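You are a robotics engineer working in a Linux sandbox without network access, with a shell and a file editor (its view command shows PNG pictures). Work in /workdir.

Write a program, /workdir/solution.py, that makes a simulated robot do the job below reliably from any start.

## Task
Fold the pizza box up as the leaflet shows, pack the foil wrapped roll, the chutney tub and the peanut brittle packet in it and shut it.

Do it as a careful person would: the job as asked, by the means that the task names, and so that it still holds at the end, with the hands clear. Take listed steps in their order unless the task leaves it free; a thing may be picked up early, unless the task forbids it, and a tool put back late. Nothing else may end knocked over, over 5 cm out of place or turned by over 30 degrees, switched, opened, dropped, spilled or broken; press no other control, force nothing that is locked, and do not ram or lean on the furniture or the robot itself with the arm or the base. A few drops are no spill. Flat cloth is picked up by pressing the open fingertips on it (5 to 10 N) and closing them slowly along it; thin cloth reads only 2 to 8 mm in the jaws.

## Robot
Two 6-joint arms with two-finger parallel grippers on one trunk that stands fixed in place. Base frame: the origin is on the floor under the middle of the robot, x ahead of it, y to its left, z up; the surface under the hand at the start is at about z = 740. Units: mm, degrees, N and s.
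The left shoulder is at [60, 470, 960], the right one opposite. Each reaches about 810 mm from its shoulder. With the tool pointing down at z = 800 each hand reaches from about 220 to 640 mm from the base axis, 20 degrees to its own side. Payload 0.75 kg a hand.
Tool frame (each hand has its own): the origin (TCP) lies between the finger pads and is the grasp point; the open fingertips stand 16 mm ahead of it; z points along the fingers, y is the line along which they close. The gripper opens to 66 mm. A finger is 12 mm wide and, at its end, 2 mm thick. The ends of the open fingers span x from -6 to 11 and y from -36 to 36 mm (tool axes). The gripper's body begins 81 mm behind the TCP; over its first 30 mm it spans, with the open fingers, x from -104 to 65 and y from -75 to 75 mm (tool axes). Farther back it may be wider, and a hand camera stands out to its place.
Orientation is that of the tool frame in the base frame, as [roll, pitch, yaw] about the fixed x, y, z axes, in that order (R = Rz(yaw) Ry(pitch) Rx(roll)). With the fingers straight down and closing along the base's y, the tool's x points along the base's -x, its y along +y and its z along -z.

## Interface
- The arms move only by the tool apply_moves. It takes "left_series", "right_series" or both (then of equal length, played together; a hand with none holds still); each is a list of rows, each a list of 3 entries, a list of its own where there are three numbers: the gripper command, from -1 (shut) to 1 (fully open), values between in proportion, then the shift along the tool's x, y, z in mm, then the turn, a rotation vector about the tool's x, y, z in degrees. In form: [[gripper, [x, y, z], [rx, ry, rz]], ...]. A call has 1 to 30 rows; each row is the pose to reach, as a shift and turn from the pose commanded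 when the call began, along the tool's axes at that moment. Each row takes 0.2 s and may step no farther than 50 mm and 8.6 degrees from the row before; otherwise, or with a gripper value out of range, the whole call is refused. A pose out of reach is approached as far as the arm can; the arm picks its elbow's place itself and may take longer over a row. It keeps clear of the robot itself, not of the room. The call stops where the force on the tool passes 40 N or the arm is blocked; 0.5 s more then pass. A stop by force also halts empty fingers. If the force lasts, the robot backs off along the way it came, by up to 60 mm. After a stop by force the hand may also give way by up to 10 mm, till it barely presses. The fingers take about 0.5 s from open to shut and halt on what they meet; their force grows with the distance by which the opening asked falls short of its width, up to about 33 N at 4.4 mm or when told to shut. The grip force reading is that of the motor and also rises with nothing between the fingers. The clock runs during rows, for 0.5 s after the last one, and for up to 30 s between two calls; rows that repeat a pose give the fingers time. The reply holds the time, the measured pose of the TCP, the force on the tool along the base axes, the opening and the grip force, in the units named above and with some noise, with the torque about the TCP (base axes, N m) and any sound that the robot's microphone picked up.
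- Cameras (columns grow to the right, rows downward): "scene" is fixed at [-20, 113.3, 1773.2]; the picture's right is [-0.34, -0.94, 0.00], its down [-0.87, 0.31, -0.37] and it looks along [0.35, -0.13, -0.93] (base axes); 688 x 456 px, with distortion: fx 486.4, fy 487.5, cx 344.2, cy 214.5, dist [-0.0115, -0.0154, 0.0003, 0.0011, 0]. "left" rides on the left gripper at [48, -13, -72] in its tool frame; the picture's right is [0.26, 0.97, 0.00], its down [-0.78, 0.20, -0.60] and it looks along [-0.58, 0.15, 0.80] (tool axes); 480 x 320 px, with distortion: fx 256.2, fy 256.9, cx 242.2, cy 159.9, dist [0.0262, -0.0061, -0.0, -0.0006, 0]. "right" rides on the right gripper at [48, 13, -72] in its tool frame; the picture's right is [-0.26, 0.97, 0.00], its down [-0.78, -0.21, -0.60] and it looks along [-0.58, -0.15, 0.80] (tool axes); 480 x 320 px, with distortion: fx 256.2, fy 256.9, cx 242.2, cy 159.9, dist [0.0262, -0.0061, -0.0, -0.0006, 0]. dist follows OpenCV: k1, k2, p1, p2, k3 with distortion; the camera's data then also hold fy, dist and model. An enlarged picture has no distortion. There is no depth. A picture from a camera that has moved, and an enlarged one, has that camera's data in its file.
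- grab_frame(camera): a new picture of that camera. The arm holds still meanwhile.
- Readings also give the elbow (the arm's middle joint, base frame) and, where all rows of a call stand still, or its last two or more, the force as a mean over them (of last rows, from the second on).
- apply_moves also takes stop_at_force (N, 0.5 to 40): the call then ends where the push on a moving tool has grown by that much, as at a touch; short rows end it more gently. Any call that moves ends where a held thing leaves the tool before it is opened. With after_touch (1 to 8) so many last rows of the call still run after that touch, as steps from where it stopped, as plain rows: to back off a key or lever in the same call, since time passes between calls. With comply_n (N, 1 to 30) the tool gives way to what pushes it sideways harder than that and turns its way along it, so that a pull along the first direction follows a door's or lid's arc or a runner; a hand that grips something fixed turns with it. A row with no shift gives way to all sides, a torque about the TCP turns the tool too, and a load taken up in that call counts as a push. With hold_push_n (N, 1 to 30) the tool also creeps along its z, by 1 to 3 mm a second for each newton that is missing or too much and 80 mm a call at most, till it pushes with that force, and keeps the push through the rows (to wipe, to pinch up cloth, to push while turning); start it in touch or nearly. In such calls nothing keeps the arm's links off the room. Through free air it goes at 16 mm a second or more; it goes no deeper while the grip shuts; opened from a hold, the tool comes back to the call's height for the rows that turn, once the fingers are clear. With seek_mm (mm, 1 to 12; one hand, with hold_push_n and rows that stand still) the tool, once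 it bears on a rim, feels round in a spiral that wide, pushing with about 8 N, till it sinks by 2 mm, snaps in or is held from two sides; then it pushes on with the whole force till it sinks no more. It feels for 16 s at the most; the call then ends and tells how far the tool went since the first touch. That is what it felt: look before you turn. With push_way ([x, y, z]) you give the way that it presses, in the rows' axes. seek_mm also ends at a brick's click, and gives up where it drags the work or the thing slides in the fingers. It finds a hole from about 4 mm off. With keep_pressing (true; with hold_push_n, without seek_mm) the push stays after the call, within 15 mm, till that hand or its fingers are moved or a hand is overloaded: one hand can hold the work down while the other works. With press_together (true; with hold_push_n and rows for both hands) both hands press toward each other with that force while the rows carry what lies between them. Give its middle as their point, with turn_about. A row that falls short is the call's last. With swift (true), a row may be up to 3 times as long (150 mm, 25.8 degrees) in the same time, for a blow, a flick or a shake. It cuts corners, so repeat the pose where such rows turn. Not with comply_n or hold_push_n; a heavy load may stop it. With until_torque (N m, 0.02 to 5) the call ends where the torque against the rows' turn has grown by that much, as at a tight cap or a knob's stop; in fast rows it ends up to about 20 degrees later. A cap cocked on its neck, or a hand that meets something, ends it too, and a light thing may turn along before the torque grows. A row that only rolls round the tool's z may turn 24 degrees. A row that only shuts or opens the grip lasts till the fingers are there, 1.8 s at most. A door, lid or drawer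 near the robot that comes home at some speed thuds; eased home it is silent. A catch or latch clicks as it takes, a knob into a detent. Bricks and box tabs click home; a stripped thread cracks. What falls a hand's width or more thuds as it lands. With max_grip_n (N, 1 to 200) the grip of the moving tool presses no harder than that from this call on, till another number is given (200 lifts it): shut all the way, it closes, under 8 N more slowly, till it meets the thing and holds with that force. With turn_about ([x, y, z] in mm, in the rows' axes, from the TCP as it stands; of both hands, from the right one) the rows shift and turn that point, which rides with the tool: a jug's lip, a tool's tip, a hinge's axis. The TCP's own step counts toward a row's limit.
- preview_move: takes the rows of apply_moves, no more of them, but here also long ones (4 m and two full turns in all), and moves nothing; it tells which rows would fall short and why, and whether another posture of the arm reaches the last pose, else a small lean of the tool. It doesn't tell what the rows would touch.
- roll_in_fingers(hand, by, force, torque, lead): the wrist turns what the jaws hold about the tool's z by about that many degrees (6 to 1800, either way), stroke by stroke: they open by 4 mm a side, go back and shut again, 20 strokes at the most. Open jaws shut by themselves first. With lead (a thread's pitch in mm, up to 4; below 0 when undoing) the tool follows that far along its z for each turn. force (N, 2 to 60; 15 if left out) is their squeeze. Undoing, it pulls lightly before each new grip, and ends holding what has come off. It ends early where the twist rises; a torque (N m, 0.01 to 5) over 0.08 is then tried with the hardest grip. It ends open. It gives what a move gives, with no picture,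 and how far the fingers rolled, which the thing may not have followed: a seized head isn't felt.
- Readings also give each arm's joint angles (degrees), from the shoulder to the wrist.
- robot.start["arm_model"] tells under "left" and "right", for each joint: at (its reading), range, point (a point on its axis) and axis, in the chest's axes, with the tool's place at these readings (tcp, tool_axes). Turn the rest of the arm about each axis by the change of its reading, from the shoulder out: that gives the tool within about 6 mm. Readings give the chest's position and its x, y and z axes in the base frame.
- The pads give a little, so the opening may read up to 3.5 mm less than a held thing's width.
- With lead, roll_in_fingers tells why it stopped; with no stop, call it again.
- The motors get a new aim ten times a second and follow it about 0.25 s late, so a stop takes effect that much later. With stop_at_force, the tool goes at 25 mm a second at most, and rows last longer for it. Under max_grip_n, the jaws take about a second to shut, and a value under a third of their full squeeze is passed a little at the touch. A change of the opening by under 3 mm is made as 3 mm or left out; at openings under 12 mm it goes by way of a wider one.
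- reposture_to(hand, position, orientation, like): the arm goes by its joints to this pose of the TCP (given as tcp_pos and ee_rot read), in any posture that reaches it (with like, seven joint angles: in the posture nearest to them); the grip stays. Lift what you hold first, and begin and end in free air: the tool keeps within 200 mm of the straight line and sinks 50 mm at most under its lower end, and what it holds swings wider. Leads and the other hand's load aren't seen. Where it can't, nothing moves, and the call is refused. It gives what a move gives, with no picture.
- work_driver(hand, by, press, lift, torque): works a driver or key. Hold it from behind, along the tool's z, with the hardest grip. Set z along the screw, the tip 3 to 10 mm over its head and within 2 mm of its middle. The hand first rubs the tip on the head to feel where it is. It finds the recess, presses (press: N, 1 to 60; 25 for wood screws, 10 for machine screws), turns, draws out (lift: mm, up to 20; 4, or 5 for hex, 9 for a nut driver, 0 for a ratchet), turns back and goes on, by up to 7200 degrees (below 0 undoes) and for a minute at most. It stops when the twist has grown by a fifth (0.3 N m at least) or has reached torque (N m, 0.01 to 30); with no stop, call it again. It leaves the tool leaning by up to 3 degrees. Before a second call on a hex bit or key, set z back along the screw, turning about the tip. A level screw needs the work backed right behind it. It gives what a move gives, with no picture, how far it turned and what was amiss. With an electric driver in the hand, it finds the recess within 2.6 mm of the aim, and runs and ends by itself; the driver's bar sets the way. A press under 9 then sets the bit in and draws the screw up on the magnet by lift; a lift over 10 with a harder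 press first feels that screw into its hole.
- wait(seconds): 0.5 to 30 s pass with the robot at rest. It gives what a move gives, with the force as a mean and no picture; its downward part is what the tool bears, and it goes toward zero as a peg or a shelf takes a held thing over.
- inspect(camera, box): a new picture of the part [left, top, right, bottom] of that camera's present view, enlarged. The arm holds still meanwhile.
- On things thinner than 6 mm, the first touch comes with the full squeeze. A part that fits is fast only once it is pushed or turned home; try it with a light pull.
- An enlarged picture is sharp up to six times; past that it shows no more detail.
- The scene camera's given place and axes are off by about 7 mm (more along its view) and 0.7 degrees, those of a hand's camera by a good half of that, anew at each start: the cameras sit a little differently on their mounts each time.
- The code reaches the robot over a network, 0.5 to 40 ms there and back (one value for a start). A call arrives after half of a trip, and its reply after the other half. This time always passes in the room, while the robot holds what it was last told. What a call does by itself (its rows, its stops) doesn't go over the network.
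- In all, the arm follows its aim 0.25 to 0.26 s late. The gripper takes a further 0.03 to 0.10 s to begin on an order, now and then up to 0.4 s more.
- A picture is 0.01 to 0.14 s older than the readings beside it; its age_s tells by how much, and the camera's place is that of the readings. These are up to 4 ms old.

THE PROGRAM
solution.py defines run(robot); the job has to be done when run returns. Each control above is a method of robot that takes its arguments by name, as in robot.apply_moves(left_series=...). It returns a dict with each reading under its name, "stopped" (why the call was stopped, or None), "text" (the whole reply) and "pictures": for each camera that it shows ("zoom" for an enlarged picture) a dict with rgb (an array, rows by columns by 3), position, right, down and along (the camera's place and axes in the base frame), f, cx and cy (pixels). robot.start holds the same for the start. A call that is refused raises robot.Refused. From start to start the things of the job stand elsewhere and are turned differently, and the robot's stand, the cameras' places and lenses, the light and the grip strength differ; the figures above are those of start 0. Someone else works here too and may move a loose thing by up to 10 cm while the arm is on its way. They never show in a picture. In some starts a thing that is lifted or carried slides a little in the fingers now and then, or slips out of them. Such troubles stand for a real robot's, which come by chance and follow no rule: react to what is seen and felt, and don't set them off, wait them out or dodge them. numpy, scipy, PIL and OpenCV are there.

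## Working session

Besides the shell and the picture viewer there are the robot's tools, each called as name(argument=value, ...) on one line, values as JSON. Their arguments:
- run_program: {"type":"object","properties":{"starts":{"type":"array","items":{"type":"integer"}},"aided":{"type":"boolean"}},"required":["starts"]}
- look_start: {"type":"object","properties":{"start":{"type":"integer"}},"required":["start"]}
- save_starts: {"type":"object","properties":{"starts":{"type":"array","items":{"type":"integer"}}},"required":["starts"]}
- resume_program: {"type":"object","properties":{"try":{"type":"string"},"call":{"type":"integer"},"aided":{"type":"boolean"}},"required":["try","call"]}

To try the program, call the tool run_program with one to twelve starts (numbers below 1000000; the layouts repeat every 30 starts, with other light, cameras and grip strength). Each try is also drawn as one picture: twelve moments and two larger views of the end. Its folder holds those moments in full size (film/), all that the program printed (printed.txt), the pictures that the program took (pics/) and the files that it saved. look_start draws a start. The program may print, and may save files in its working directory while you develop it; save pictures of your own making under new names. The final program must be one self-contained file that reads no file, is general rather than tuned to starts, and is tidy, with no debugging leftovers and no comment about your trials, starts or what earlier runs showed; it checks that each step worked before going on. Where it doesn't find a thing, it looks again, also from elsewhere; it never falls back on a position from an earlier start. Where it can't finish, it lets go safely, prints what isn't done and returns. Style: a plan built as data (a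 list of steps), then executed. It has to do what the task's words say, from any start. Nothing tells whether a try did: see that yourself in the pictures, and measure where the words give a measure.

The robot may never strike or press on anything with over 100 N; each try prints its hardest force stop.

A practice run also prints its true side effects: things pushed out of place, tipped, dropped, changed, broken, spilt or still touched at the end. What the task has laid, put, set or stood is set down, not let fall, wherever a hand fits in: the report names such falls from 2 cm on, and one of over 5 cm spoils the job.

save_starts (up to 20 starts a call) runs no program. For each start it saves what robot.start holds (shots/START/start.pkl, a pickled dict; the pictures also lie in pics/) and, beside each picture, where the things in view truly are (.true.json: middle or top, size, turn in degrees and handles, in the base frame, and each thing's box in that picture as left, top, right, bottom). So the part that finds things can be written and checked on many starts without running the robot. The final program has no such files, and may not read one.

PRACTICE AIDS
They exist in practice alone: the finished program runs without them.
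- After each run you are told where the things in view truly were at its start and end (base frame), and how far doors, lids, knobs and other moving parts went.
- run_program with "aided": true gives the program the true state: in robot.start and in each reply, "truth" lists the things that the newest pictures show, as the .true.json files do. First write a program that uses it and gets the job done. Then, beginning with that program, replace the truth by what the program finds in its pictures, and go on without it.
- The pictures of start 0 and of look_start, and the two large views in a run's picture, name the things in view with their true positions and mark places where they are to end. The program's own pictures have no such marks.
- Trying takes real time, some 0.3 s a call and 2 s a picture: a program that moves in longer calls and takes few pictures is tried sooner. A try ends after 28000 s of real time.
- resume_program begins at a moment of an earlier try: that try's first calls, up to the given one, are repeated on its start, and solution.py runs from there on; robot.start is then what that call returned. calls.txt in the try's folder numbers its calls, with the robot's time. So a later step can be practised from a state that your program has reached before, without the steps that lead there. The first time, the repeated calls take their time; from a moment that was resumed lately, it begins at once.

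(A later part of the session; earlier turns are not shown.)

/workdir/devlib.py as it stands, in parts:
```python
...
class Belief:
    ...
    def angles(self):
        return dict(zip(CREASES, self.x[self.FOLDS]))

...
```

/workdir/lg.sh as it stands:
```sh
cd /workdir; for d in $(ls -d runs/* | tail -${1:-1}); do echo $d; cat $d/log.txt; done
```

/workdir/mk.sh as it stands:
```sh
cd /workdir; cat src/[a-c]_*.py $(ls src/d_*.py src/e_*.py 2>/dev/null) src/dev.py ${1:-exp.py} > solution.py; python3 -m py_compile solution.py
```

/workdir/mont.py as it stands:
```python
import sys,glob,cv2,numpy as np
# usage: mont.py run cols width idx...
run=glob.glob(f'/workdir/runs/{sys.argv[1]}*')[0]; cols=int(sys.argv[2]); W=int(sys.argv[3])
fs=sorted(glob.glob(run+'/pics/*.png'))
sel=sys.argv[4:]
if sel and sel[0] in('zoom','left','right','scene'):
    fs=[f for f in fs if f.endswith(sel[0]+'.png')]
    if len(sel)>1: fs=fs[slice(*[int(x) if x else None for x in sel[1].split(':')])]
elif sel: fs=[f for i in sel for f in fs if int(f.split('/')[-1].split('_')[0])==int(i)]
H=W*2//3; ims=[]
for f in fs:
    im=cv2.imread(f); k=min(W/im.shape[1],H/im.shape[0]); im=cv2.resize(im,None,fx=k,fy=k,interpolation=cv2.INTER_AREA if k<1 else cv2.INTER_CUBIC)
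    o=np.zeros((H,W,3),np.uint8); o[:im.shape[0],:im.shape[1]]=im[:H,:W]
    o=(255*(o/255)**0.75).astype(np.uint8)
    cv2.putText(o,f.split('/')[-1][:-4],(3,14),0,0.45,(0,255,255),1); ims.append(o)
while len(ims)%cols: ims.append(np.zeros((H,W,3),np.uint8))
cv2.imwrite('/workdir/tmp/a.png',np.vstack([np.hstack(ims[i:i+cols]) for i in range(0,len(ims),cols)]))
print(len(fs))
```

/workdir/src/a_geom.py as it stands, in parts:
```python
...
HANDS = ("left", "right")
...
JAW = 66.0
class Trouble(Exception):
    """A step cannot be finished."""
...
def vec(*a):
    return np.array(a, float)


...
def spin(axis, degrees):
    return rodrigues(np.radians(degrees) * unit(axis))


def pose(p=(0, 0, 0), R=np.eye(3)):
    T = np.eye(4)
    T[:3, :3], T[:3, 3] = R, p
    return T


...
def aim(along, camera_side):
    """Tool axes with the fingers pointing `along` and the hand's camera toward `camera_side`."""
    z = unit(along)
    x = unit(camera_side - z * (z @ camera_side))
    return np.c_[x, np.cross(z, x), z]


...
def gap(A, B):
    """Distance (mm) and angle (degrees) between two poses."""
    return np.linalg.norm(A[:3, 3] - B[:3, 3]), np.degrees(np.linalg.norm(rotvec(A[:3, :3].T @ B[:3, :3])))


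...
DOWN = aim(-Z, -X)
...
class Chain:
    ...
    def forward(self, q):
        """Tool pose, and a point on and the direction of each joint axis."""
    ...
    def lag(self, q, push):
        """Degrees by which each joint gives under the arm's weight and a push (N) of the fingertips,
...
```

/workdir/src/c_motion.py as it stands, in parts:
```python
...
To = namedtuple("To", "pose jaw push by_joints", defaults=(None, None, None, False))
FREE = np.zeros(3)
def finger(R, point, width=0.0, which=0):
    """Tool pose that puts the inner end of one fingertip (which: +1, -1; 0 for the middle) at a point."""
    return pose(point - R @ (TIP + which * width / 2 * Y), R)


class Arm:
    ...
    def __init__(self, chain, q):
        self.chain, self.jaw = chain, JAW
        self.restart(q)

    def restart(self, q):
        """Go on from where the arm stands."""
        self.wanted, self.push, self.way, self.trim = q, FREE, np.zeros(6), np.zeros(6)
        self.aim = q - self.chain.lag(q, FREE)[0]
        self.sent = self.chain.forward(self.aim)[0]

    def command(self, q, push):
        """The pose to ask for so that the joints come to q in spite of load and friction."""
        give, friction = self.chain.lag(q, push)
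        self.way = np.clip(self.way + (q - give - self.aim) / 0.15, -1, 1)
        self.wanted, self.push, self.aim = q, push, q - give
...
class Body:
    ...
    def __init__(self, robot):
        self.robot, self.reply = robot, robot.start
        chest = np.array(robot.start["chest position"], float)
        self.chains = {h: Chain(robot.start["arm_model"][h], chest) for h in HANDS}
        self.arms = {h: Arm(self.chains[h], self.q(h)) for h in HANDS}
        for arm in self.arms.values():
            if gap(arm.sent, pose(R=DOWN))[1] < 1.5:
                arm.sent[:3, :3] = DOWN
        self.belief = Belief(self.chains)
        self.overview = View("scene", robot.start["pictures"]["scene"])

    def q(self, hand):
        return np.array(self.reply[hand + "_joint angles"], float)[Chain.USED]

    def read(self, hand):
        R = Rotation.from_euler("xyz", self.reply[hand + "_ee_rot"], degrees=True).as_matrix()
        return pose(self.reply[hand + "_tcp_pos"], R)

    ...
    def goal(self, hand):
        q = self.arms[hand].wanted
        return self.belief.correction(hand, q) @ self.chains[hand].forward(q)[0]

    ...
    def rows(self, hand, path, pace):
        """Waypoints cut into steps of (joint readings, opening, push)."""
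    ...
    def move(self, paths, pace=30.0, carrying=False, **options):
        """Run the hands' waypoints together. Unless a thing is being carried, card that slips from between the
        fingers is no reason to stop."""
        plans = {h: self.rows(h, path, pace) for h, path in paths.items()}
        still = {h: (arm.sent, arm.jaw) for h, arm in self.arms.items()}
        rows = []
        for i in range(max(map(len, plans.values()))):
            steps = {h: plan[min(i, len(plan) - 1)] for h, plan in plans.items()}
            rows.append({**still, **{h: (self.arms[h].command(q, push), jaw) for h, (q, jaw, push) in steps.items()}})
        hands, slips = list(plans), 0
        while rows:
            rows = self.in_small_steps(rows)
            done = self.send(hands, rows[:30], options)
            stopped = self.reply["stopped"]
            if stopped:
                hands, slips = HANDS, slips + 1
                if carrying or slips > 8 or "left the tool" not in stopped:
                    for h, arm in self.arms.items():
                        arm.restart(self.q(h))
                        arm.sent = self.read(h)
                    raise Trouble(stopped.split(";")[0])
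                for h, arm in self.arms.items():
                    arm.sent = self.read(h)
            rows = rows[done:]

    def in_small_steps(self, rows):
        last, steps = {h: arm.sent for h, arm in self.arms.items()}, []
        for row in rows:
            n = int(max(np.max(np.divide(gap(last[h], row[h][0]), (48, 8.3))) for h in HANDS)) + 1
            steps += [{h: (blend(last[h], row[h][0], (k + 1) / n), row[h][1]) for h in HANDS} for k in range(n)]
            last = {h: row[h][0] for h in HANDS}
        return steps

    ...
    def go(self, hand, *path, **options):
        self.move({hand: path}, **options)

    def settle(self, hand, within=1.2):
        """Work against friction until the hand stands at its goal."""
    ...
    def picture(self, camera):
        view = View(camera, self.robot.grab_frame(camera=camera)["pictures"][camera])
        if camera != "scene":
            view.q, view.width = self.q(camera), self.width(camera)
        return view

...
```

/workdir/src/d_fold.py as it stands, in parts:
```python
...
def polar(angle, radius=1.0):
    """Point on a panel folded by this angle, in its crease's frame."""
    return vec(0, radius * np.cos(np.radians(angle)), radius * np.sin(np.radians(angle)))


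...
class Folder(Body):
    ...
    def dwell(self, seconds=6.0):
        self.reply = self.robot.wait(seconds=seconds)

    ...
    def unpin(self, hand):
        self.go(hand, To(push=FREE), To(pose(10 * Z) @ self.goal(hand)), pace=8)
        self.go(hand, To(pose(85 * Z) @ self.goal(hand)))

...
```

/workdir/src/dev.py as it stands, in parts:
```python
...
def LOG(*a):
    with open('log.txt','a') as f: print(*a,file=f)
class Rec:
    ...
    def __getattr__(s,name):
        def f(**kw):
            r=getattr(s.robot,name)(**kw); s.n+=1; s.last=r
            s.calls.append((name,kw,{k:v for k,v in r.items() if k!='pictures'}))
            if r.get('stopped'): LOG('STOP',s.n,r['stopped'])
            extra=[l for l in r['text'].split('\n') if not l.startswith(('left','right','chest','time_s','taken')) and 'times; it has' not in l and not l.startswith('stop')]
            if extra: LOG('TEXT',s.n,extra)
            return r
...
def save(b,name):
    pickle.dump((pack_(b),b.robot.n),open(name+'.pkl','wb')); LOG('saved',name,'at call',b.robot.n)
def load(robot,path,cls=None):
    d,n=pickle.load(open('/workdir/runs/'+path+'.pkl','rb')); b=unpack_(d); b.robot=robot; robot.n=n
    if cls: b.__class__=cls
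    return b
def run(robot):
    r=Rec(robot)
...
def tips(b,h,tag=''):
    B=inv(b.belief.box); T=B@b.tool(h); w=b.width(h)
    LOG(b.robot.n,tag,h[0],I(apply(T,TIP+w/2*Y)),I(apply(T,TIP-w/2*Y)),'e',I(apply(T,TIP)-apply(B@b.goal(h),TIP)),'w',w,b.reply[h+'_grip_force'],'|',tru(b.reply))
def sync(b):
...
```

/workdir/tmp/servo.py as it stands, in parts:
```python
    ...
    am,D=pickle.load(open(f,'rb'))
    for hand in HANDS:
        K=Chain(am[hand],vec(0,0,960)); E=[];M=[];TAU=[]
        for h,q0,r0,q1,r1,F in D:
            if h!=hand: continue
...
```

```bash
cd /workdir
python3 - <<'EOF'
import re
p='/workdir/src/c_motion.py'; s=open(p).read()
s=s.replace('''        self.chain, self.jaw = chain, JAW
        self.restart(q)

    def restart(self, q):
        """Go on from where the arm stands."""
        self.wanted, self.push, self.way, self.trim = q, FREE, np.zeros(6), np.zeros(6)
        self.aim = q - self.chain.lag(q, FREE)[0]
        self.sent = self.chain.forward(self.aim)[0]
''','''        self.chain, self.jaw = chain, JAW
        self.restart(q)
        self.halted(q)

    def restart(self, q):
        """Go on from where the arm stands."""
        self.wanted, self.push, self.way, self.trim = q, FREE, np.zeros(6), np.zeros(6)
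        self.aim = q - self.chain.lag(q, FREE)[0]

    def halted(self, q):
        """After a stop the robot commands what holds the arm where it is; that is known only roughly."""
        self.sent, self.rough = self.chain.forward(q - self.chain.lag(q, FREE)[0])[0], True
''')
s=s.replace('''                if carrying or slips > 8 or "left the tool" not in stopped:
                    for h, arm in self.arms.items():
                        arm.restart(self.q(h))
                        arm.sent = self.read(h)
                    raise Trouble(stopped.split(";")[0])
                for h, arm in self.arms.items():
                    arm.sent = self.read(h)
''','''                for h, arm in self.arms.items():
                    arm.halted(self.q(h))
                if carrying or slips > 8 or "left the tool" not in stopped:
                    for h, arm in self.arms.items():
                        arm.restart(self.q(h))
                    raise Trouble(stopped.split(";")[0])
''')
s=s.replace('''        plans = {h: self.rows(h, path, pace) for h, path in paths.items()}
''','''        for h, path in paths.items():
            if path[0].by_joints and self.arms[h].rough:
                self.confirm(h)
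        plans = {h: self.rows(h, path, pace) for h, path in paths.items()}
''')
s=s.replace('''    def in_small_steps(self, rows):''','''    def confirm(self, hand):
        """In free air, make the robot's commanded pose exactly the one on record."""
        arm = self.arms[hand]
        turn = Rotation.from_matrix(arm.sent[:3, :3]).as_euler("xyz", degrees=True)
        self.reply = self.robot.reposture_to(hand=hand, position=arm.sent[:3, 3].tolist(), orientation=turn.tolist(),
                                             like=self.reply[hand + "_joint angles"])
        arm.rough = False

    def in_small_steps(self, rows):''')
s=s.replace('''        for arm in self.arms.values():
            if gap(arm.sent, pose(R=DOWN))[1] < 1.5:
                arm.sent[:3, :3] = DOWN
''','''        for hand in HANDS:
            self.confirm(hand)
''')
open(p,'w').write(s)
p='/workdir/src/dev.py'; s=open(p).read()
s=s.replace("    if cls: b.__class__=cls\n","    if cls: b.__class__=cls\n    for a in b.arms.values(): a.rough=getattr(a,'rough',False)\n")
s=s.replace("'taken'))","'taken','left joints','right joints'))")
open(p,'w').write(s)
EOF
cat > exp.py <<'EOF'

def main(robot):
    b=load(robot,'045_start28/pinched',Folder); bel=b.belief; h='left'
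    b.arms['right'].sent=pose([4,0,5])@b.arms['right'].sent
    b.go('right',To())
    b.go(h,To(jaw=30,push=FREE),To(),To(pose(70*Z)@b.goal(h))); b.confirm(h); b.picture('scene'); sync(b); tips(b,h,'up')
    save(b,'rolled')
    B=bel.box
    def at(front,r,force=0,lean=None,side=0):
        lean=90-front if lean is None else lean
        R=spin(X,-lean)@aim(-Z,Y)
        return To(B@finger(R,vec(0,86.5,1.4)+polar(front,r)+polar(front+90,4.5)),40,B[:3,:3]@(polar(front,-force)+polar(front+90,side)))
    f=bel.angles['front']
    b.go(h,at(f,100)._replace(by_joints=True),at(f,68)); b.settle(h); tips(b,h,'over')
    b.go(h,at(f,58),at(f,58,10),pace=4); tips(b,h,'touch')
    for a in (65,78,90):
        b.go(h,at(a,57,10,side=2),pace=4); tips(b,h,a)
    for F in (16,22,28,34):
        b.go(h,at(90,54,F,side=2),To(),To(),To(),pace=4); tips(b,h,F); LOG(b.reply['left_contact_force'])
    b.dwell(4); tips(b,h,'dw')
    save(b,'pressed')
    b.picture('left'); b.picture('right')
EOF
sh mk.sh
```

```text
(no output)
```

resume_program(try="045_start28", call=193, aided=true)

```text
start 28: the program ran to its end; ended at 457 s after 17 calls; force stops 0; side effects: snack box roll is still touched; snack box right back ear is still touched; snack box left back ear is still touched; picture: runs/047_start28/film.png
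truly, at the start (base frame, mm): pizza box middle [367.0, -97.0, 741.0], turned -177.0 degrees; foil wrapped roll middle [512.0, 101.0, 752.0], turned -179.0 degrees; pizza box inside top [367.0, -99.0, 743.0], turned -177.0 degrees; chutney tub middle [312.0, 158.0, 752.0], turned 116.0 degrees; peanut brittle packet middle [435.0, 197.0, 749.0], turned -162.0 degrees; pizza box right side middle [260.0, -103.0, 741.0], turned to -0.0 degrees (shut 90.0, open 0.0); pizza box back wall middle [374.0, -209.0, 741.0], turned to -0.0 degrees (shut 90.0, open 0.0); pizza box right back ear middle [267.0, -215.0, 741.0], turned to 0.0 degrees (shut 90.0, open 0.0); pizza box front wall middle [361.0, 15.0, 741.0], turned to -0.0 degrees (shut 90.0, open 0.0); pizza box left side middle [474.0, -91.0, 741.0], turned to -0.0 degrees (shut 90.0, open 0.0); pizza box right front ear middle [254.0, 9.0, 741.0], turned to -0.0 degrees (shut 90.0, open 0.0); pizza box wall top middle [359.0, 44.0, 741.0], turned to -0.0 degrees (shut 90.0, open 0.0); pizza box left back ear middle [480.0, -202.0, 741.0], turned to 0.0 degrees (shut 90.0, open 0.0); pizza box inner wall middle [357.0, 73.0, 741.0], turned to -0.0 degrees (shut 90.0, open 0.0); pizza box lid middle [380.0, -316.0, 741.0], turned to 0.0 degrees (shut 90.0, open 0.0); pizza box left front ear middle [467.0, 22.0, 741.0], turned to -0.0 degrees (shut 90.0, open 0.0)
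truly, at the end (base frame, mm): pizza box middle [360.0, -109.0, 741.0], turned -179.0 degrees; foil wrapped roll middle [512.0, 101.0, 752.0], turned -179.0 degrees; pizza box inside top [360.0, -111.0, 743.0], turned -179.0 degrees; chutney tub middle [312.0, 158.0, 752.0], turned 116.0 degrees; peanut brittle packet middle [435.0, 197.0, 749.0], turned -162.0 degrees; pizza box wall top middle [359.0, -25.0, 794.0], turned to 60.1 degrees (shut 90.0, open 0.0); pizza box inner wall middle [359.0, -47.0, 780.0], turned to 70.2 degrees (shut 90.0, open 0.0); pizza box front wall middle [359.0, -22.0, 767.0], turned to 89.0 degrees (shut 90.0, open 0.0); pizza box right back ear middle [309.0, -194.0, 766.0], turned to 88.8 degrees (shut 90.0, open 0.0); pizza box left back ear middle [413.0, -193.0, 766.0], turned to 88.1 degrees (shut 90.0, open 0.0); pizza box back wall middle [361.0, -222.0, 741.0], turned to 0.1 degrees (shut 90.0, open 0.0); pizza box left side middle [441.0, -108.0, 767.0], turned to 91.8 degrees (shut 90.0, open 0.0); pizza box right side middle [279.0, -111.0, 767.0], turned to 91.8 degrees (shut 90.0, open 0.0); pizza box lid middle [363.0, -329.0, 742.0], turned to -0.1 degrees (shut 90.0, open 0.0); pizza box left lid wing middle [460.0, -331.0, 742.0], turned to 0.0 degrees (shut 90.0, open 0.0); pizza box right lid wing middle [266.0, -333.0, 742.0], turned to 0.1 degrees (shut 90.0, open 0.0)
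truly, parts that move: pizza box right side turns from 90 (shut) to 0 (open) degrees: -0 at the start, -0 to 92 on the way, 91.8 at the end; pizza box back wall turns from 90 (shut) to 0 (open) degrees: -0 at the start, -0 to 0.8 on the way, 0.1 at the end; pizza box right back ear turns from 90 (shut) to 0 (open) degrees: 0 at the start, 0 to 89.6 on the way, 88.8 at the end; pizza box front wall turns from 90 (shut) to 0 (open) degrees: -0 at the start, -0 to 90.5 on the way, 89 at the end; pizza box left side turns from 90 (shut) to 0 (open) degrees: -0 at the start, -0 to 92 on the way, 91.8 at the end; pizza box right front ear turns from 90 (shut) to 0 (open) degrees: -0 at the start, -0 to -0 on the way, -0 at the end; pizza box wall top turns from 90 (shut) to 0 (open) degrees: -0 at the start, -0 to 60.1 on the way, 60.1 at the end; pizza box left back ear turns from 90 (shut) to 0 (open) degrees: 0 at the start, 0 to 89.1 on the way, 88.1 at the end
```

```bash
sh /workdir/lg.sh
```

```text
runs/047_start28
197 up l 0,94,99 0,64,100 e 0,-6,18 w 30.0 0.1 | 361,-109,742 1 t1 ns=92 fs=92 front=52 top=33 inner=83 nbe=90 fbe=89 
saved rolled at call 197
199 over l 19,124,57 -20,124,57 e -1,0,-1 w 39.1 0.0 | 360,-109,742 1 t0 
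200 touch l 16,119,47 -23,119,47 e -4,1,-3 w 39.1 0.1 | 360,-109,741 1 t0 
201 65 l 18,107,53 -22,107,53 e -2,0,-2 w 39.3 0.8 | front=66 
202 78 l 18,95,56 -21,95,56 e -2,1,-2 w 38.9 0.0 | front=78 
203 90 l 18,83,57 -21,83,57 e -2,1,-2 w 38.9 0.0 | front=90 top=34 
204 16 l 17,82,57 -22,82,57 e -2,0,2 w 39.1 0.0 | top=37 
[-8.1, 14.6, 9.6]
205 22 l 17,81,56 -22,81,56 e -2,-1,1 w 39.1 0.2 | 360,-110,741 1 t0 top=45 
[0.3, -1.6, 17.5]
206 28 l 17,81,56 -22,81,56 e -2,-1,0 w 39.1 0.3 | top=49 inner=78 
[-1.1, 1.5, 23.7]
207 34 l 18,81,55 -22,81,55 e -2,-1,0 w 39.1 0.1 | top=55 inner=73 
[1.8, -4.7, 30.1]
208 dw l 18,81,55 -22,81,55 e -2,-1,-1 w 39.1 0.4 | 360,-109,741 1 t0 top=60 inner=70 
saved pressed at call 208
```

```bash
cd /workdir && python3 mont.py 047 3 520
```

```text
3
```

View /workdir/tmp/a.png

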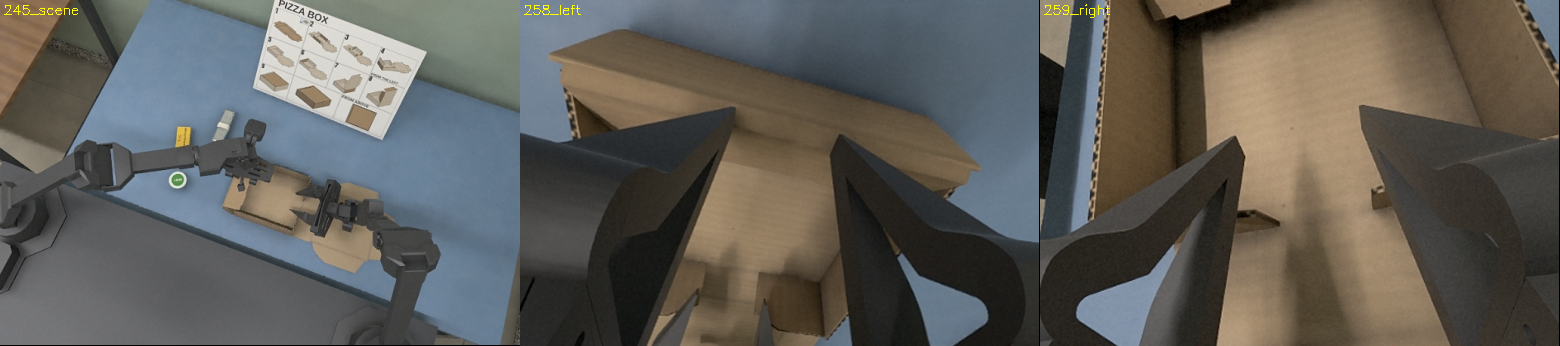

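View /workdir/runs/047_start28/film.png

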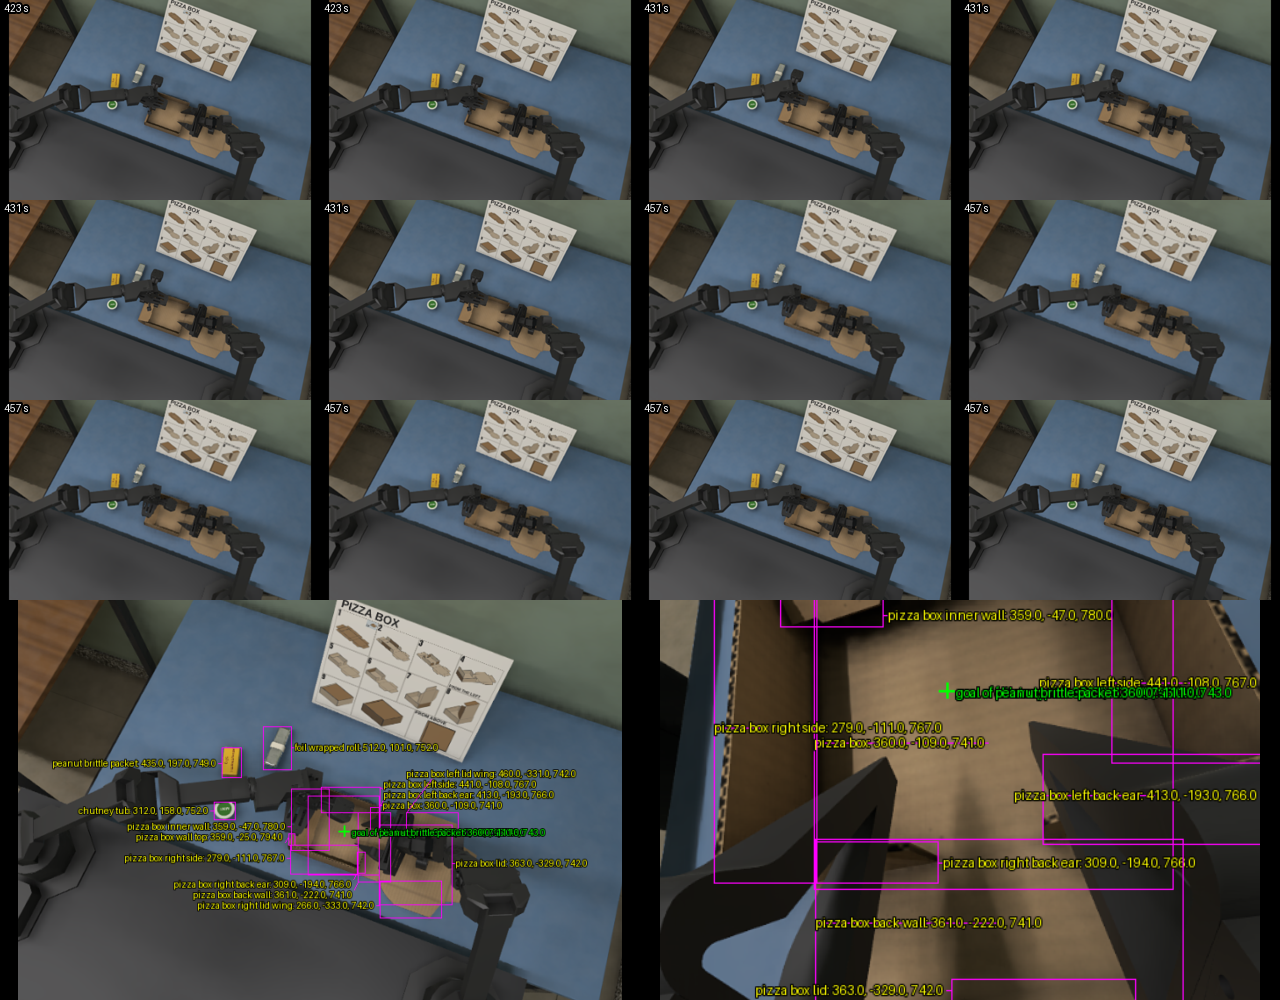

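```bash
cd /workdir && cat > exp.py <<'EOF'

def main(robot):
    b=load(robot,'047_start28/pressed',Folder); bel=b.belief; h='left'
    B=bel.box
    def at(front,r,force=0,lean=None,side=0):
        lean=90-front if lean is None else lean
        R=spin(X,-lean)@aim(-Z,Y)
        return To(B@finger(R,vec(0,86.5,1.4)+polar(front,r)+polar(front+90,4.5)),40,B[:3,:3]@(polar(front,-force)+polar(front+90,side)))
    b.unpin('right'); b.picture('scene'); tips(b,h,'free')
    b.dwell(4); tips(b,h,'dw')
    for F in (38,41):
        b.go(h,at(90,53,F,side=2),To(),To(),To(),pace=4); tips(b,h,F); LOG(b.reply['left_contact_force'])
        b.dwell(4); tips(b,h,'dw')
    save(b,'pressed')
    b.picture('left'); b.picture('right')
EOF
sh mk.sh
```

```text
(no output)
```

resume_program(try="047_start28", call=208, aided=true)

```text
start 28: the program ran to its end; ended at 472 s after 7 calls; force stops 1, the hardest at 40 N; side effects: snack box roll is still touched; picture: runs/048_start28/film.png
truly, at the start (base frame, mm): pizza box middle [367.0, -97.0, 741.0], turned -177.0 degrees; foil wrapped roll middle [512.0, 101.0, 752.0], turned -179.0 degrees; pizza box inside top [367.0, -99.0, 743.0], turned -177.0 degrees; chutney tub middle [312.0, 158.0, 752.0], turned 116.0 degrees; peanut brittle packet middle [435.0, 197.0, 749.0], turned -162.0 degrees; pizza box right side middle [260.0, -103.0, 741.0], turned to -0.0 degrees (shut 90.0, open 0.0); pizza box back wall middle [374.0, -209.0, 741.0], turned to -0.0 degrees (shut 90.0, open 0.0); pizza box right back ear middle [267.0, -215.0, 741.0], turned to 0.0 degrees (shut 90.0, open 0.0); pizza box front wall middle [361.0, 15.0, 741.0], turned to -0.0 degrees (shut 90.0, open 0.0); pizza box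 left side middle [474.0, -91.0, 741.0], turned to -0.0 degrees (shut 90.0, open 0.0); pizza box right front ear middle [254.0, 9.0, 741.0], turned to -0.0 degrees (shut 90.0, open 0.0); pizza box wall top middle [359.0, 44.0, 741.0], turned to -0.0 degrees (shut 90.0, open 0.0); pizza box left back ear middle [480.0, -202.0, 741.0], turned to 0.0 degrees (shut 90.0, open 0.0); pizza box inner wall middle [357.0, 73.0, 741.0], turned to -0.0 degrees (shut 90.0, open 0.0); pizza box lid middle [380.0, -316.0, 741.0], turned to 0.0 degrees (shut 90.0, open 0.0); pizza box left front ear middle [467.0, 22.0, 741.0], turned to -0.0 degrees (shut 90.0, open 0.0)
truly, at the end (base frame, mm): pizza box middle [360.0, -109.0, 742.0], turned -179.0 degrees; foil wrapped roll middle [512.0, 101.0, 752.0], turned -179.0 degrees; pizza box inside top [360.0, -111.0, 743.0], turned -179.0 degrees; chutney tub middle [312.0, 158.0, 752.0], turned 116.0 degrees; peanut brittle packet middle [435.0, 197.0, 749.0], turned -162.0 degrees; pizza box wall top middle [359.0, -26.0, 793.0], turned to 81.3 degrees (shut 90.0, open 0.0); pizza box inner wall middle [359.0, -42.0, 772.0], turned to 68.2 degrees (shut 90.0, open 0.0); pizza box front wall middle [359.0, -22.0, 767.0], turned to 90.1 degrees (shut 90.0, open 0.0); pizza box right side middle [278.0, -110.0, 767.0], turned to 88.8 degrees (shut 90.0, open 0.0); pizza box left side middle [442.0, -108.0, 767.0], turned to 88.8 degrees (shut 90.0, open 0.0); pizza box right back ear middle [307.0, -194.0, 768.0], turned to 86.4 degrees (shut 90.0, open 0.0); pizza box left back ear middle [414.0, -193.0, 768.0], turned to 86.9 degrees (shut 90.0, open 0.0); pizza box back wall middle [361.0, -221.0, 742.0], turned to -0.1 degrees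 (shut 90.0, open 0.0); pizza box lid middle [362.0, -328.0, 741.0], turned to 0.1 degrees (shut 90.0, open 0.0); pizza box right lid wing middle [266.0, -333.0, 742.0], turned to 0.1 degrees (shut 90.0, open 0.0); pizza box left lid wing middle [459.0, -330.0, 742.0], turned to 0.0 degrees (shut 90.0, open 0.0)
truly, parts that move: pizza box right side turns from 90 (shut) to 0 (open) degrees: -0 at the start, -0 to 92 on the way, 88.8 at the end; pizza box back wall turns from 90 (shut) to 0 (open) degrees: -0 at the start, -1.7 to 0.8 on the way, -0.1 at the end; pizza box right back ear turns from 90 (shut) to 0 (open) degrees: 0 at the start, 0 to 89.6 on the way, 86.4 at the end; pizza box front wall turns from 90 (shut) to 0 (open) degrees: -0 at the start, -0 to 90.5 on the way, 90.1 at the end; pizza box left side turns from 90 (shut) to 0 (open) degrees: -0 at the start, -0 to 92 on the way, 88.8 at the end; pizza box right front ear turns from 90 (shut) to 0 (open) degrees: -0 at the start, -0 to -0 on the way, -0 at the end; pizza box wall top turns from 90 (shut) to 0 (open) degrees: -0 at the start, -0 to 92.8 on the way, 81.3 at the end; pizza box left back ear turns from 90 (shut) to 0 (open) degrees: 0 at the start, 0 to 89.1 on the way, 86.9 at the end
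```

```bash
sh /workdir/lg.sh
```

```text
runs/048_start28
211 free l 17,82,52 -22,82,52 e -2,0,-4 w 39.1 0.3 | 360,-109,745 1 t2 ns=91 fs=90 front=89 top=92 inner=70 back=-2 nbe=86 fbe=87 
212 dw l 17,81,52 -22,81,52 e -2,-1,-4 w 39.1 0.1 | 360,-109,744 1 t1 
213 38 l 17,81,52 -22,81,52 e -2,-1,-3 w 39.1 0.1 | 360,-109,743 1 t1 
[2.5, -3.5, 33.6]
214 dw l 17,81,51 -22,81,51 e -2,-1,-3 w 39.1 0.4 | 
STOP 215 stopped in row 2 (left hand): the force on the tool passed its limit at 40 N (the readings are from after the stop); the commanded pose is now the measured one
Traceback (most recent call last):
  File "solution.py", line 960, in run
  File "solution.py", line 998, in main
  File "solution.py", line 668, in go
  File "solution.py", line 631, in move
<run_path>.Trouble: stopped in row 2 (left hand): the force on the tool passed its limit at 40 N (the readings are from after the stop)
```

```bash
cd /workdir && cat > exp.py <<'EOF'

def main(robot):
    b=load(robot,'047_start28/pressed',Folder); bel=b.belief; h='right'
    B=bel.box
    b.unpin('right'); b.picture('scene'); tips(b,h,'free')
    R=aim(vec(0,np.sin(np.radians(52)),-np.cos(np.radians(52))),-X)
    def at(y,z,f=0): return To(B@finger(R,vec(45,y,z)),0,B[:3,:3]@(f*Y))
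    b.go(h,at(-30,110)._replace(by_joints=True),at(20,60),at(45,24)); tips(b,h,'ready')
    for y in (60,66,70,73,76,79):
        b.go(h,at(y,24,2),To(),pace=3); tips(b,h,y)
    for f in (5,8,12):
        b.go(h,at(79,24,f),To(),To(),pace=3); tips(b,h,f)
    b.picture('right')
    b.go(h,at(50,24),at(-30,110)); b.unpin('left'); b.picture('scene'); tips(b,h,'off')
EOF
sh mk.sh
```

```text
(no output)
```

resume_program(try="047_start28", call=208, aided=true)

```text
start 28: the program ran to its end; ended at 482 s after 18 calls; force stops 0; side effects: none; picture: runs/049_start28/film.png
truly, at the start (base frame, mm): pizza box middle [367.0, -97.0, 741.0], turned -177.0 degrees; foil wrapped roll middle [512.0, 101.0, 752.0], turned -179.0 degrees; pizza box inside top [367.0, -99.0, 743.0], turned -177.0 degrees; chutney tub middle [312.0, 158.0, 752.0], turned 116.0 degrees; peanut brittle packet middle [435.0, 197.0, 749.0], turned -162.0 degrees; pizza box right side middle [260.0, -103.0, 741.0], turned to -0.0 degrees (shut 90.0, open 0.0); pizza box back wall middle [374.0, -209.0, 741.0], turned to -0.0 degrees (shut 90.0, open 0.0); pizza box right back ear middle [267.0, -215.0, 741.0], turned to 0.0 degrees (shut 90.0, open 0.0); pizza box front wall middle [361.0, 15.0, 741.0], turned to -0.0 degrees (shut 90.0, open 0.0); pizza box left side middle [474.0, -91.0, 741.0], turned to -0.0 degrees (shut 90.0, open 0.0); pizza box right front ear middle [254.0, 9.0, 741.0], turned to -0.0 degrees (shut 90.0, open 0.0); pizza box wall top middle [359.0, 44.0, 741.0], turned to -0.0 degrees (shut 90.0, open 0.0); pizza box left back ear middle [480.0, -202.0, 741.0], turned to 0.0 degrees (shut 90.0, open 0.0); pizza box inner wall middle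 [357.0, 73.0, 741.0], turned to -0.0 degrees (shut 90.0, open 0.0); pizza box lid middle [380.0, -316.0, 741.0], turned to 0.0 degrees (shut 90.0, open 0.0); pizza box left front ear middle [467.0, 22.0, 741.0], turned to -0.0 degrees (shut 90.0, open 0.0)
truly, at the end (base frame, mm): pizza box middle [362.0, -109.0, 741.0], turned -178.0 degrees; foil wrapped roll middle [512.0, 101.0, 752.0], turned -179.0 degrees; pizza box inside top [363.0, -111.0, 743.0], turned -178.0 degrees; chutney tub middle [312.0, 158.0, 752.0], turned 116.0 degrees; peanut brittle packet middle [435.0, 197.0, 749.0], turned -162.0 degrees; pizza box left back ear middle [420.0, -185.0, 769.0], turned to 102.6 degrees (shut 90.0, open 0.0); pizza box left side middle [446.0, -107.0, 767.0], turned to 85.6 degrees (shut 90.0, open 0.0); pizza box inner wall middle [360.0, -18.0, 794.0], turned to 68.9 degrees (shut 90.0, open 0.0); pizza box wall top middle [359.0, 7.0, 786.0], turned to 46.2 degrees (shut 90.0, open 0.0); pizza box right back ear middle [310.0, -196.0, 769.0], turned to 86.3 degrees (shut 90.0, open 0.0); pizza box front wall middle [359.0, -7.0, 762.0], turned to 53.3 degrees (shut 90.0, open 0.0); pizza box back wall middle [366.0, -222.0, 742.0], turned to -0.0 degrees (shut 90.0, open 0.0); pizza box left front ear middle [414.0, -22.0, 769.0], turned to 85.8 degrees (shut 90.0, open 0.0); pizza box right side middle [279.0, -112.0, 767.0], turned to 85.9 degrees (shut 90.0, open 0.0); pizza box lid middle [369.0, -328.0, 741.0], turned to 0.0 degrees (shut 90.0, open 0.0); pizza box left lid wing middle [466.0, -329.0, 742.0], turned to 0.0 degrees (shut 90.0, open 0.0)
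truly, parts that move: pizza box right side turns from 90 (shut) to 0 (open) degrees: -0 at the start, -0 to 91.8 on the way, 85.9 at the end; pizza box back wall turns from 90 (shut) to 0 (open) degrees: -0 at the start, -1.7 to 0.1 on the way, -0 at the end; pizza box right back ear turns from 90 (shut) to 0 (open) degrees: 0 at the start, 0 to 88.8 on the way, 86.3 at the end; pizza box front wall turns from 90 (shut) to 0 (open) degrees: -0 at the start, -0 to 89 on the way, 53.3 at the end; pizza box left side turns from 90 (shut) to 0 (open) degrees: -0 at the start, -0 to 91.8 on the way, 85.6 at the end; pizza box right front ear turns from 90 (shut) to 0 (open) degrees: -0 at the start, -0 to -0 on the way, -0 at the end; pizza box wall top turns from 90 (shut) to 0 (open) degrees: -0 at the start, -0 to 92.3 on the way, 46.2 at the end; pizza box left back ear turns from 90 (shut) to 0 (open) degrees: 0 at the start, 0 to 172 on the way, 102.6 at the end
```

```bash
sh /workdir/lg.sh
```

```text
runs/049_start28
211 free r 18,-58,140 -26,-58,139 e -4,-2,0 w 44.7 0.0 | 360,-109,745 1 t2 ns=91 fs=90 front=89 top=92 inner=70 back=-2 nbe=86 fbe=87 
212 ready r 40,48,23 40,48,23 e -5,3,-1 w 0.0 0.0 | 360,-108,742 1 t0 fbe=151 
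213 60 r 42,63,25 42,63,25 e -3,3,1 w 0.0 0.0 | fbe=160 
214 66 r 43,67,26 43,67,26 e -2,1,2 w 0.0 0.0 | fbe=163 
215 70 r 44,69,24 44,69,24 e -1,-1,0 w 0.0 0.0 | fbe=167 
216 73 r 48,69,25 48,69,25 e 3,-4,1 w 0.0 0.2 | fbe=172 
217 76 r 49,71,25 49,71,25 e 4,-5,1 w 0.0 0.1 | 
218 79 r 52,71,25 52,71,25 e 7,-8,1 w 0.0 0.1 | 361,-107,742 2 t0 
219 5 r 52,72,25 52,72,25 e 8,-7,1 w 0.0 0.0 | 362,-107,742 2 t0 
220 8 r 53,72,26 53,72,26 e 8,-7,2 w 0.0 0.1 | 
221 12 r 53,73,26 53,73,26 e 8,-6,2 w 0.0 0.0 | 362,-107,742 2 t1 
226 off r 45,-30,110 45,-30,110 e 0,0,0 w 0.0 0.2 | 362,-109,741 2 t0 ns=86 fs=86 front=53 top=46 back=-0 fbe=103 
```

```bash
cd /workdir && sed -i 's/b.go(h,at(-30,110)._replace(by_joints=True),at(20,60),at(45,24))/b.go(h,at(10,110)._replace(by_joints=True),at(48,80),at(48,24))/; s/b.go(h,at(50,24),at(-30,110))/b.go(h,at(48,24),at(48,80),at(10,110))/' exp.py && sh mk.sh
```

```text
(no output)
```

resume_program(try="047_start28", call=208, aided=true)

```text
start 28: the program ran to its end; ended at 481 s after 18 calls; force stops 0; side effects: none; picture: runs/050_start28/film.png
truly, at the start (base frame, mm): pizza box middle [367.0, -97.0, 741.0], turned -177.0 degrees; foil wrapped roll middle [512.0, 101.0, 752.0], turned -179.0 degrees; pizza box inside top [367.0, -99.0, 743.0], turned -177.0 degrees; chutney tub middle [312.0, 158.0, 752.0], turned 116.0 degrees; peanut brittle packet middle [435.0, 197.0, 749.0], turned -162.0 degrees; pizza box right side middle [260.0, -103.0, 741.0], turned to -0.0 degrees (shut 90.0, open 0.0); pizza box back wall middle [374.0, -209.0, 741.0], turned to -0.0 degrees (shut 90.0, open 0.0); pizza box right back ear middle [267.0, -215.0, 741.0], turned to 0.0 degrees (shut 90.0, open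 0.0); pizza box front wall middle [361.0, 15.0, 741.0], turned to -0.0 degrees (shut 90.0, open 0.0); pizza box left side middle [474.0, -91.0, 741.0], turned to -0.0 degrees (shut 90.0, open 0.0); pizza box right front ear middle [254.0, 9.0, 741.0], turned to -0.0 degrees (shut 90.0, open 0.0); pizza box wall top middle [359.0, 44.0, 741.0], turned to -0.0 degrees (shut 90.0, open 0.0); pizza box left back ear middle [480.0, -202.0, 741.0], turned to 0.0 degrees (shut 90.0, open 0.0); pizza box inner wall middle [357.0, 73.0, 741.0], turned to -0.0 degrees (shut 90.0, open 0.0); pizza box lid middle [380.0, -316.0, 741.0], turned to 0.0 degrees (shut 90.0, open 0.0); pizza box left front ear middle [467.0, 22.0, 741.0], turned to -0.0 degrees (shut 90.0, open 0.0)
truly, at the end (base frame, mm): pizza box middle [361.0, -108.0, 742.0], turned -179.0 degrees; foil wrapped roll middle [512.0, 101.0, 752.0], turned -179.0 degrees; pizza box inside top [361.0, -110.0, 743.0], turned -179.0 degrees; chutney tub middle [312.0, 158.0, 752.0], turned 116.0 degrees; peanut brittle packet middle [435.0, 197.0, 749.0], turned -162.0 degrees; pizza box left side middle [445.0, -106.0, 767.0], turned to 85.1 degrees (shut 90.0, open 0.0); pizza box inner wall middle [359.0, -17.0, 794.0], turned to 68.7 degrees (shut 90.0, open 0.0); pizza box wall top middle [358.0, 8.0, 786.0], turned to 45.8 degrees (shut 90.0, open 0.0); pizza box left front ear middle [414.0, -22.0, 769.0], turned to 85.8 degrees (shut 90.0, open 0.0); pizza box left back ear middle [421.0, -200.0, 769.0], turned to 69.9 degrees (shut 90.0, open 0.0); pizza box front wall middle [359.0, -6.0, 762.0], turned to 53.2 degrees (shut 90.0, open 0.0); pizza box right back ear middle [308.0, -195.0, 769.0], turned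 to 86.4 degrees (shut 90.0, open 0.0); pizza box right side middle [278.0, -110.0, 767.0], turned to 85.5 degrees (shut 90.0, open 0.0); pizza box back wall middle [364.0, -221.0, 742.0], turned to -0.0 degrees (shut 90.0, open 0.0); pizza box lid middle [367.0, -328.0, 741.0], turned to 0.0 degrees (shut 90.0, open 0.0); pizza box left lid wing middle [464.0, -328.0, 742.0], turned to 0.0 degrees (shut 90.0, open 0.0)
truly, parts that move: pizza box right side turns from 90 (shut) to 0 (open) degrees: -0 at the start, -0 to 91.8 on the way, 85.5 at the end; pizza box back wall turns from 90 (shut) to 0 (open) degrees: -0 at the start, -1.7 to 0.1 on the way, -0 at the end; pizza box right back ear turns from 90 (shut) to 0 (open) degrees: 0 at the start, 0 to 88.8 on the way, 86.4 at the end; pizza box front wall turns from 90 (shut) to 0 (open) degrees: -0 at the start, -0 to 89.2 on the way, 53.2 at the end; pizza box left side turns from 90 (shut) to 0 (open) degrees: -0 at the start, -0 to 91.8 on the way, 85.1 at the end; pizza box right front ear turns from 90 (shut) to 0 (open) degrees: -0 at the start, -0 to -0 on the way, -0 at the end; pizza box wall top turns from 90 (shut) to 0 (open) degrees: -0 at the start, -0 to 92.6 on the way, 45.8 at the end; pizza box left back ear turns from 90 (shut) to 0 (open) degrees: 0 at the start, 0 to 88.1 on the way, 69.9 at the end
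```

```bash
sh /workdir/lg.sh
```

```text
runs/050_start28
211 free r 18,-58,140 -26,-58,139 e -4,-2,0 w 44.7 0.0 | 360,-109,745 1 t2 ns=91 fs=90 front=89 top=92 inner=70 back=-2 nbe=86 fbe=87 
212 ready r 42,51,23 42,51,23 e -3,3,-1 w 0.0 0.0 | 360,-108,743 1 t1 fbe=81 
213 60 r 41,64,25 41,64,25 e -4,4,1 w 0.0 0.1 | 
214 66 r 43,68,26 43,68,26 e -2,2,2 w 0.0 0.1 | 
215 70 r 43,69,24 43,69,24 e -2,-1,0 w 0.0 0.0 | 
216 73 r 48,69,25 48,69,25 e 3,-4,1 w 0.0 0.2 | 
217 76 r 52,70,25 52,70,25 e 7,-6,1 w 0.0 0.0 | 
218 79 r 54,70,24 54,70,24 e 9,-9,0 w 0.0 0.1 | 
219 5 r 54,70,24 54,70,24 e 9,-9,0 w 0.0 0.1 | 360,-107,743 1 t1 
220 8 r 54,71,25 54,71,25 e 9,-8,1 w 0.0 0.0 | 361,-107,743 1 t1 
221 12 r 55,72,26 55,72,26 e 10,-7,2 w 0.0 0.1 | 361,-107,743 2 t1 
226 off r 44,10,109 44,10,109 e -1,0,-1 w 0.0 0.1 | 361,-108,742 1 t0 ns=86 fs=85 front=53 top=46 back=-0 fbe=70 
```

```bash
cd /workdir && python3 -c "
import pickle,numpy as np
c=pickle.load(open('runs/050_start28/calls.pkl','rb'))
for i,(n,kw,r) in enumerate(c[3:13]): print(r['right_tcp_pos'],r['right_ee_rot'],r['right_contact_force'],r['left_contact_force'])
print(c[12][2]['text'][-420:])
"; python3 mont.py 050 3 520
```

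```text
[408.9, -70.4, 777.0] [126.8, 0.8, -178.9] [-7.1, -6.3, 5.4] [-4.1, 8.7, 25.2]
[407.8, -58.2, 778.3] [126.6, 0.8, -178.7] [-8.0, -7.3, 5.8] [-4.9, 7.7, 26.7]
[409.2, -53.7, 779.1] [126.5, 0.8, -178.9] [-7.7, -7.1, 5.1] [-5.4, 6.7, 26.2]
[409.8, -52.8, 777.8] [126.7, 0.8, -179.1] [-6.5, -8.1, 5.2] [-4.4, 6.1, 27.3]
[414.5, -52.6, 778.3] [126.6, 0.8, -179.7] [-7.7, -10.2, 6.1] [-4.3, 5.8, 26.4]
[418.0, -52.2, 778.3] [126.8, 0.9, 179.9] [-8.6, -10.9, 7.4] [-4.0, 4.7, 26.7]
[419.8, -51.5, 777.8] [126.8, 0.6, 179.7] [-9.7, -14.1, 8.3] [-3.8, 5.6, 27.6]
[420.2, -51.2, 778.1] [126.9, 0.5, 179.6] [-4.4, -9.9, 3.2] [-2.3, 2.3, 27.4]
[420.6, -50.9, 778.5] [126.8, 0.5, 179.6] [-4.1, -9.5, 1.5] [7.2, -13.9, 29.8]
[421.2, -49.9, 779.7] [126.5, 0.3, 179.1] [2.5, -6.2, -3.3] [6.0, -10.8, 30.3]
[2.5, -6.2, -3.3]
right_mean force: [2.12, -6.79, -2.79]
right_wrist_torque: [-0.17, -0.07, -0.03]
right_grip_width: 0.0
right_grip_force: 0.1
right_joint angles: [35.9, 44.7, 0.0, 96.2, 90.1, 40.0, -38.7]
right_elbow: [265.1, -321.0, 1130.8]
right joints allow a turn about the tool's z of: [210.0, -80.0]
chest position: [-0.4, -0.3, 959.9]
chest axes: [[1.0, 0.0, 0.0005], [0.0, 1.0, 0.0001], [-0.0005, -0.0001, 1.0]]
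3
```

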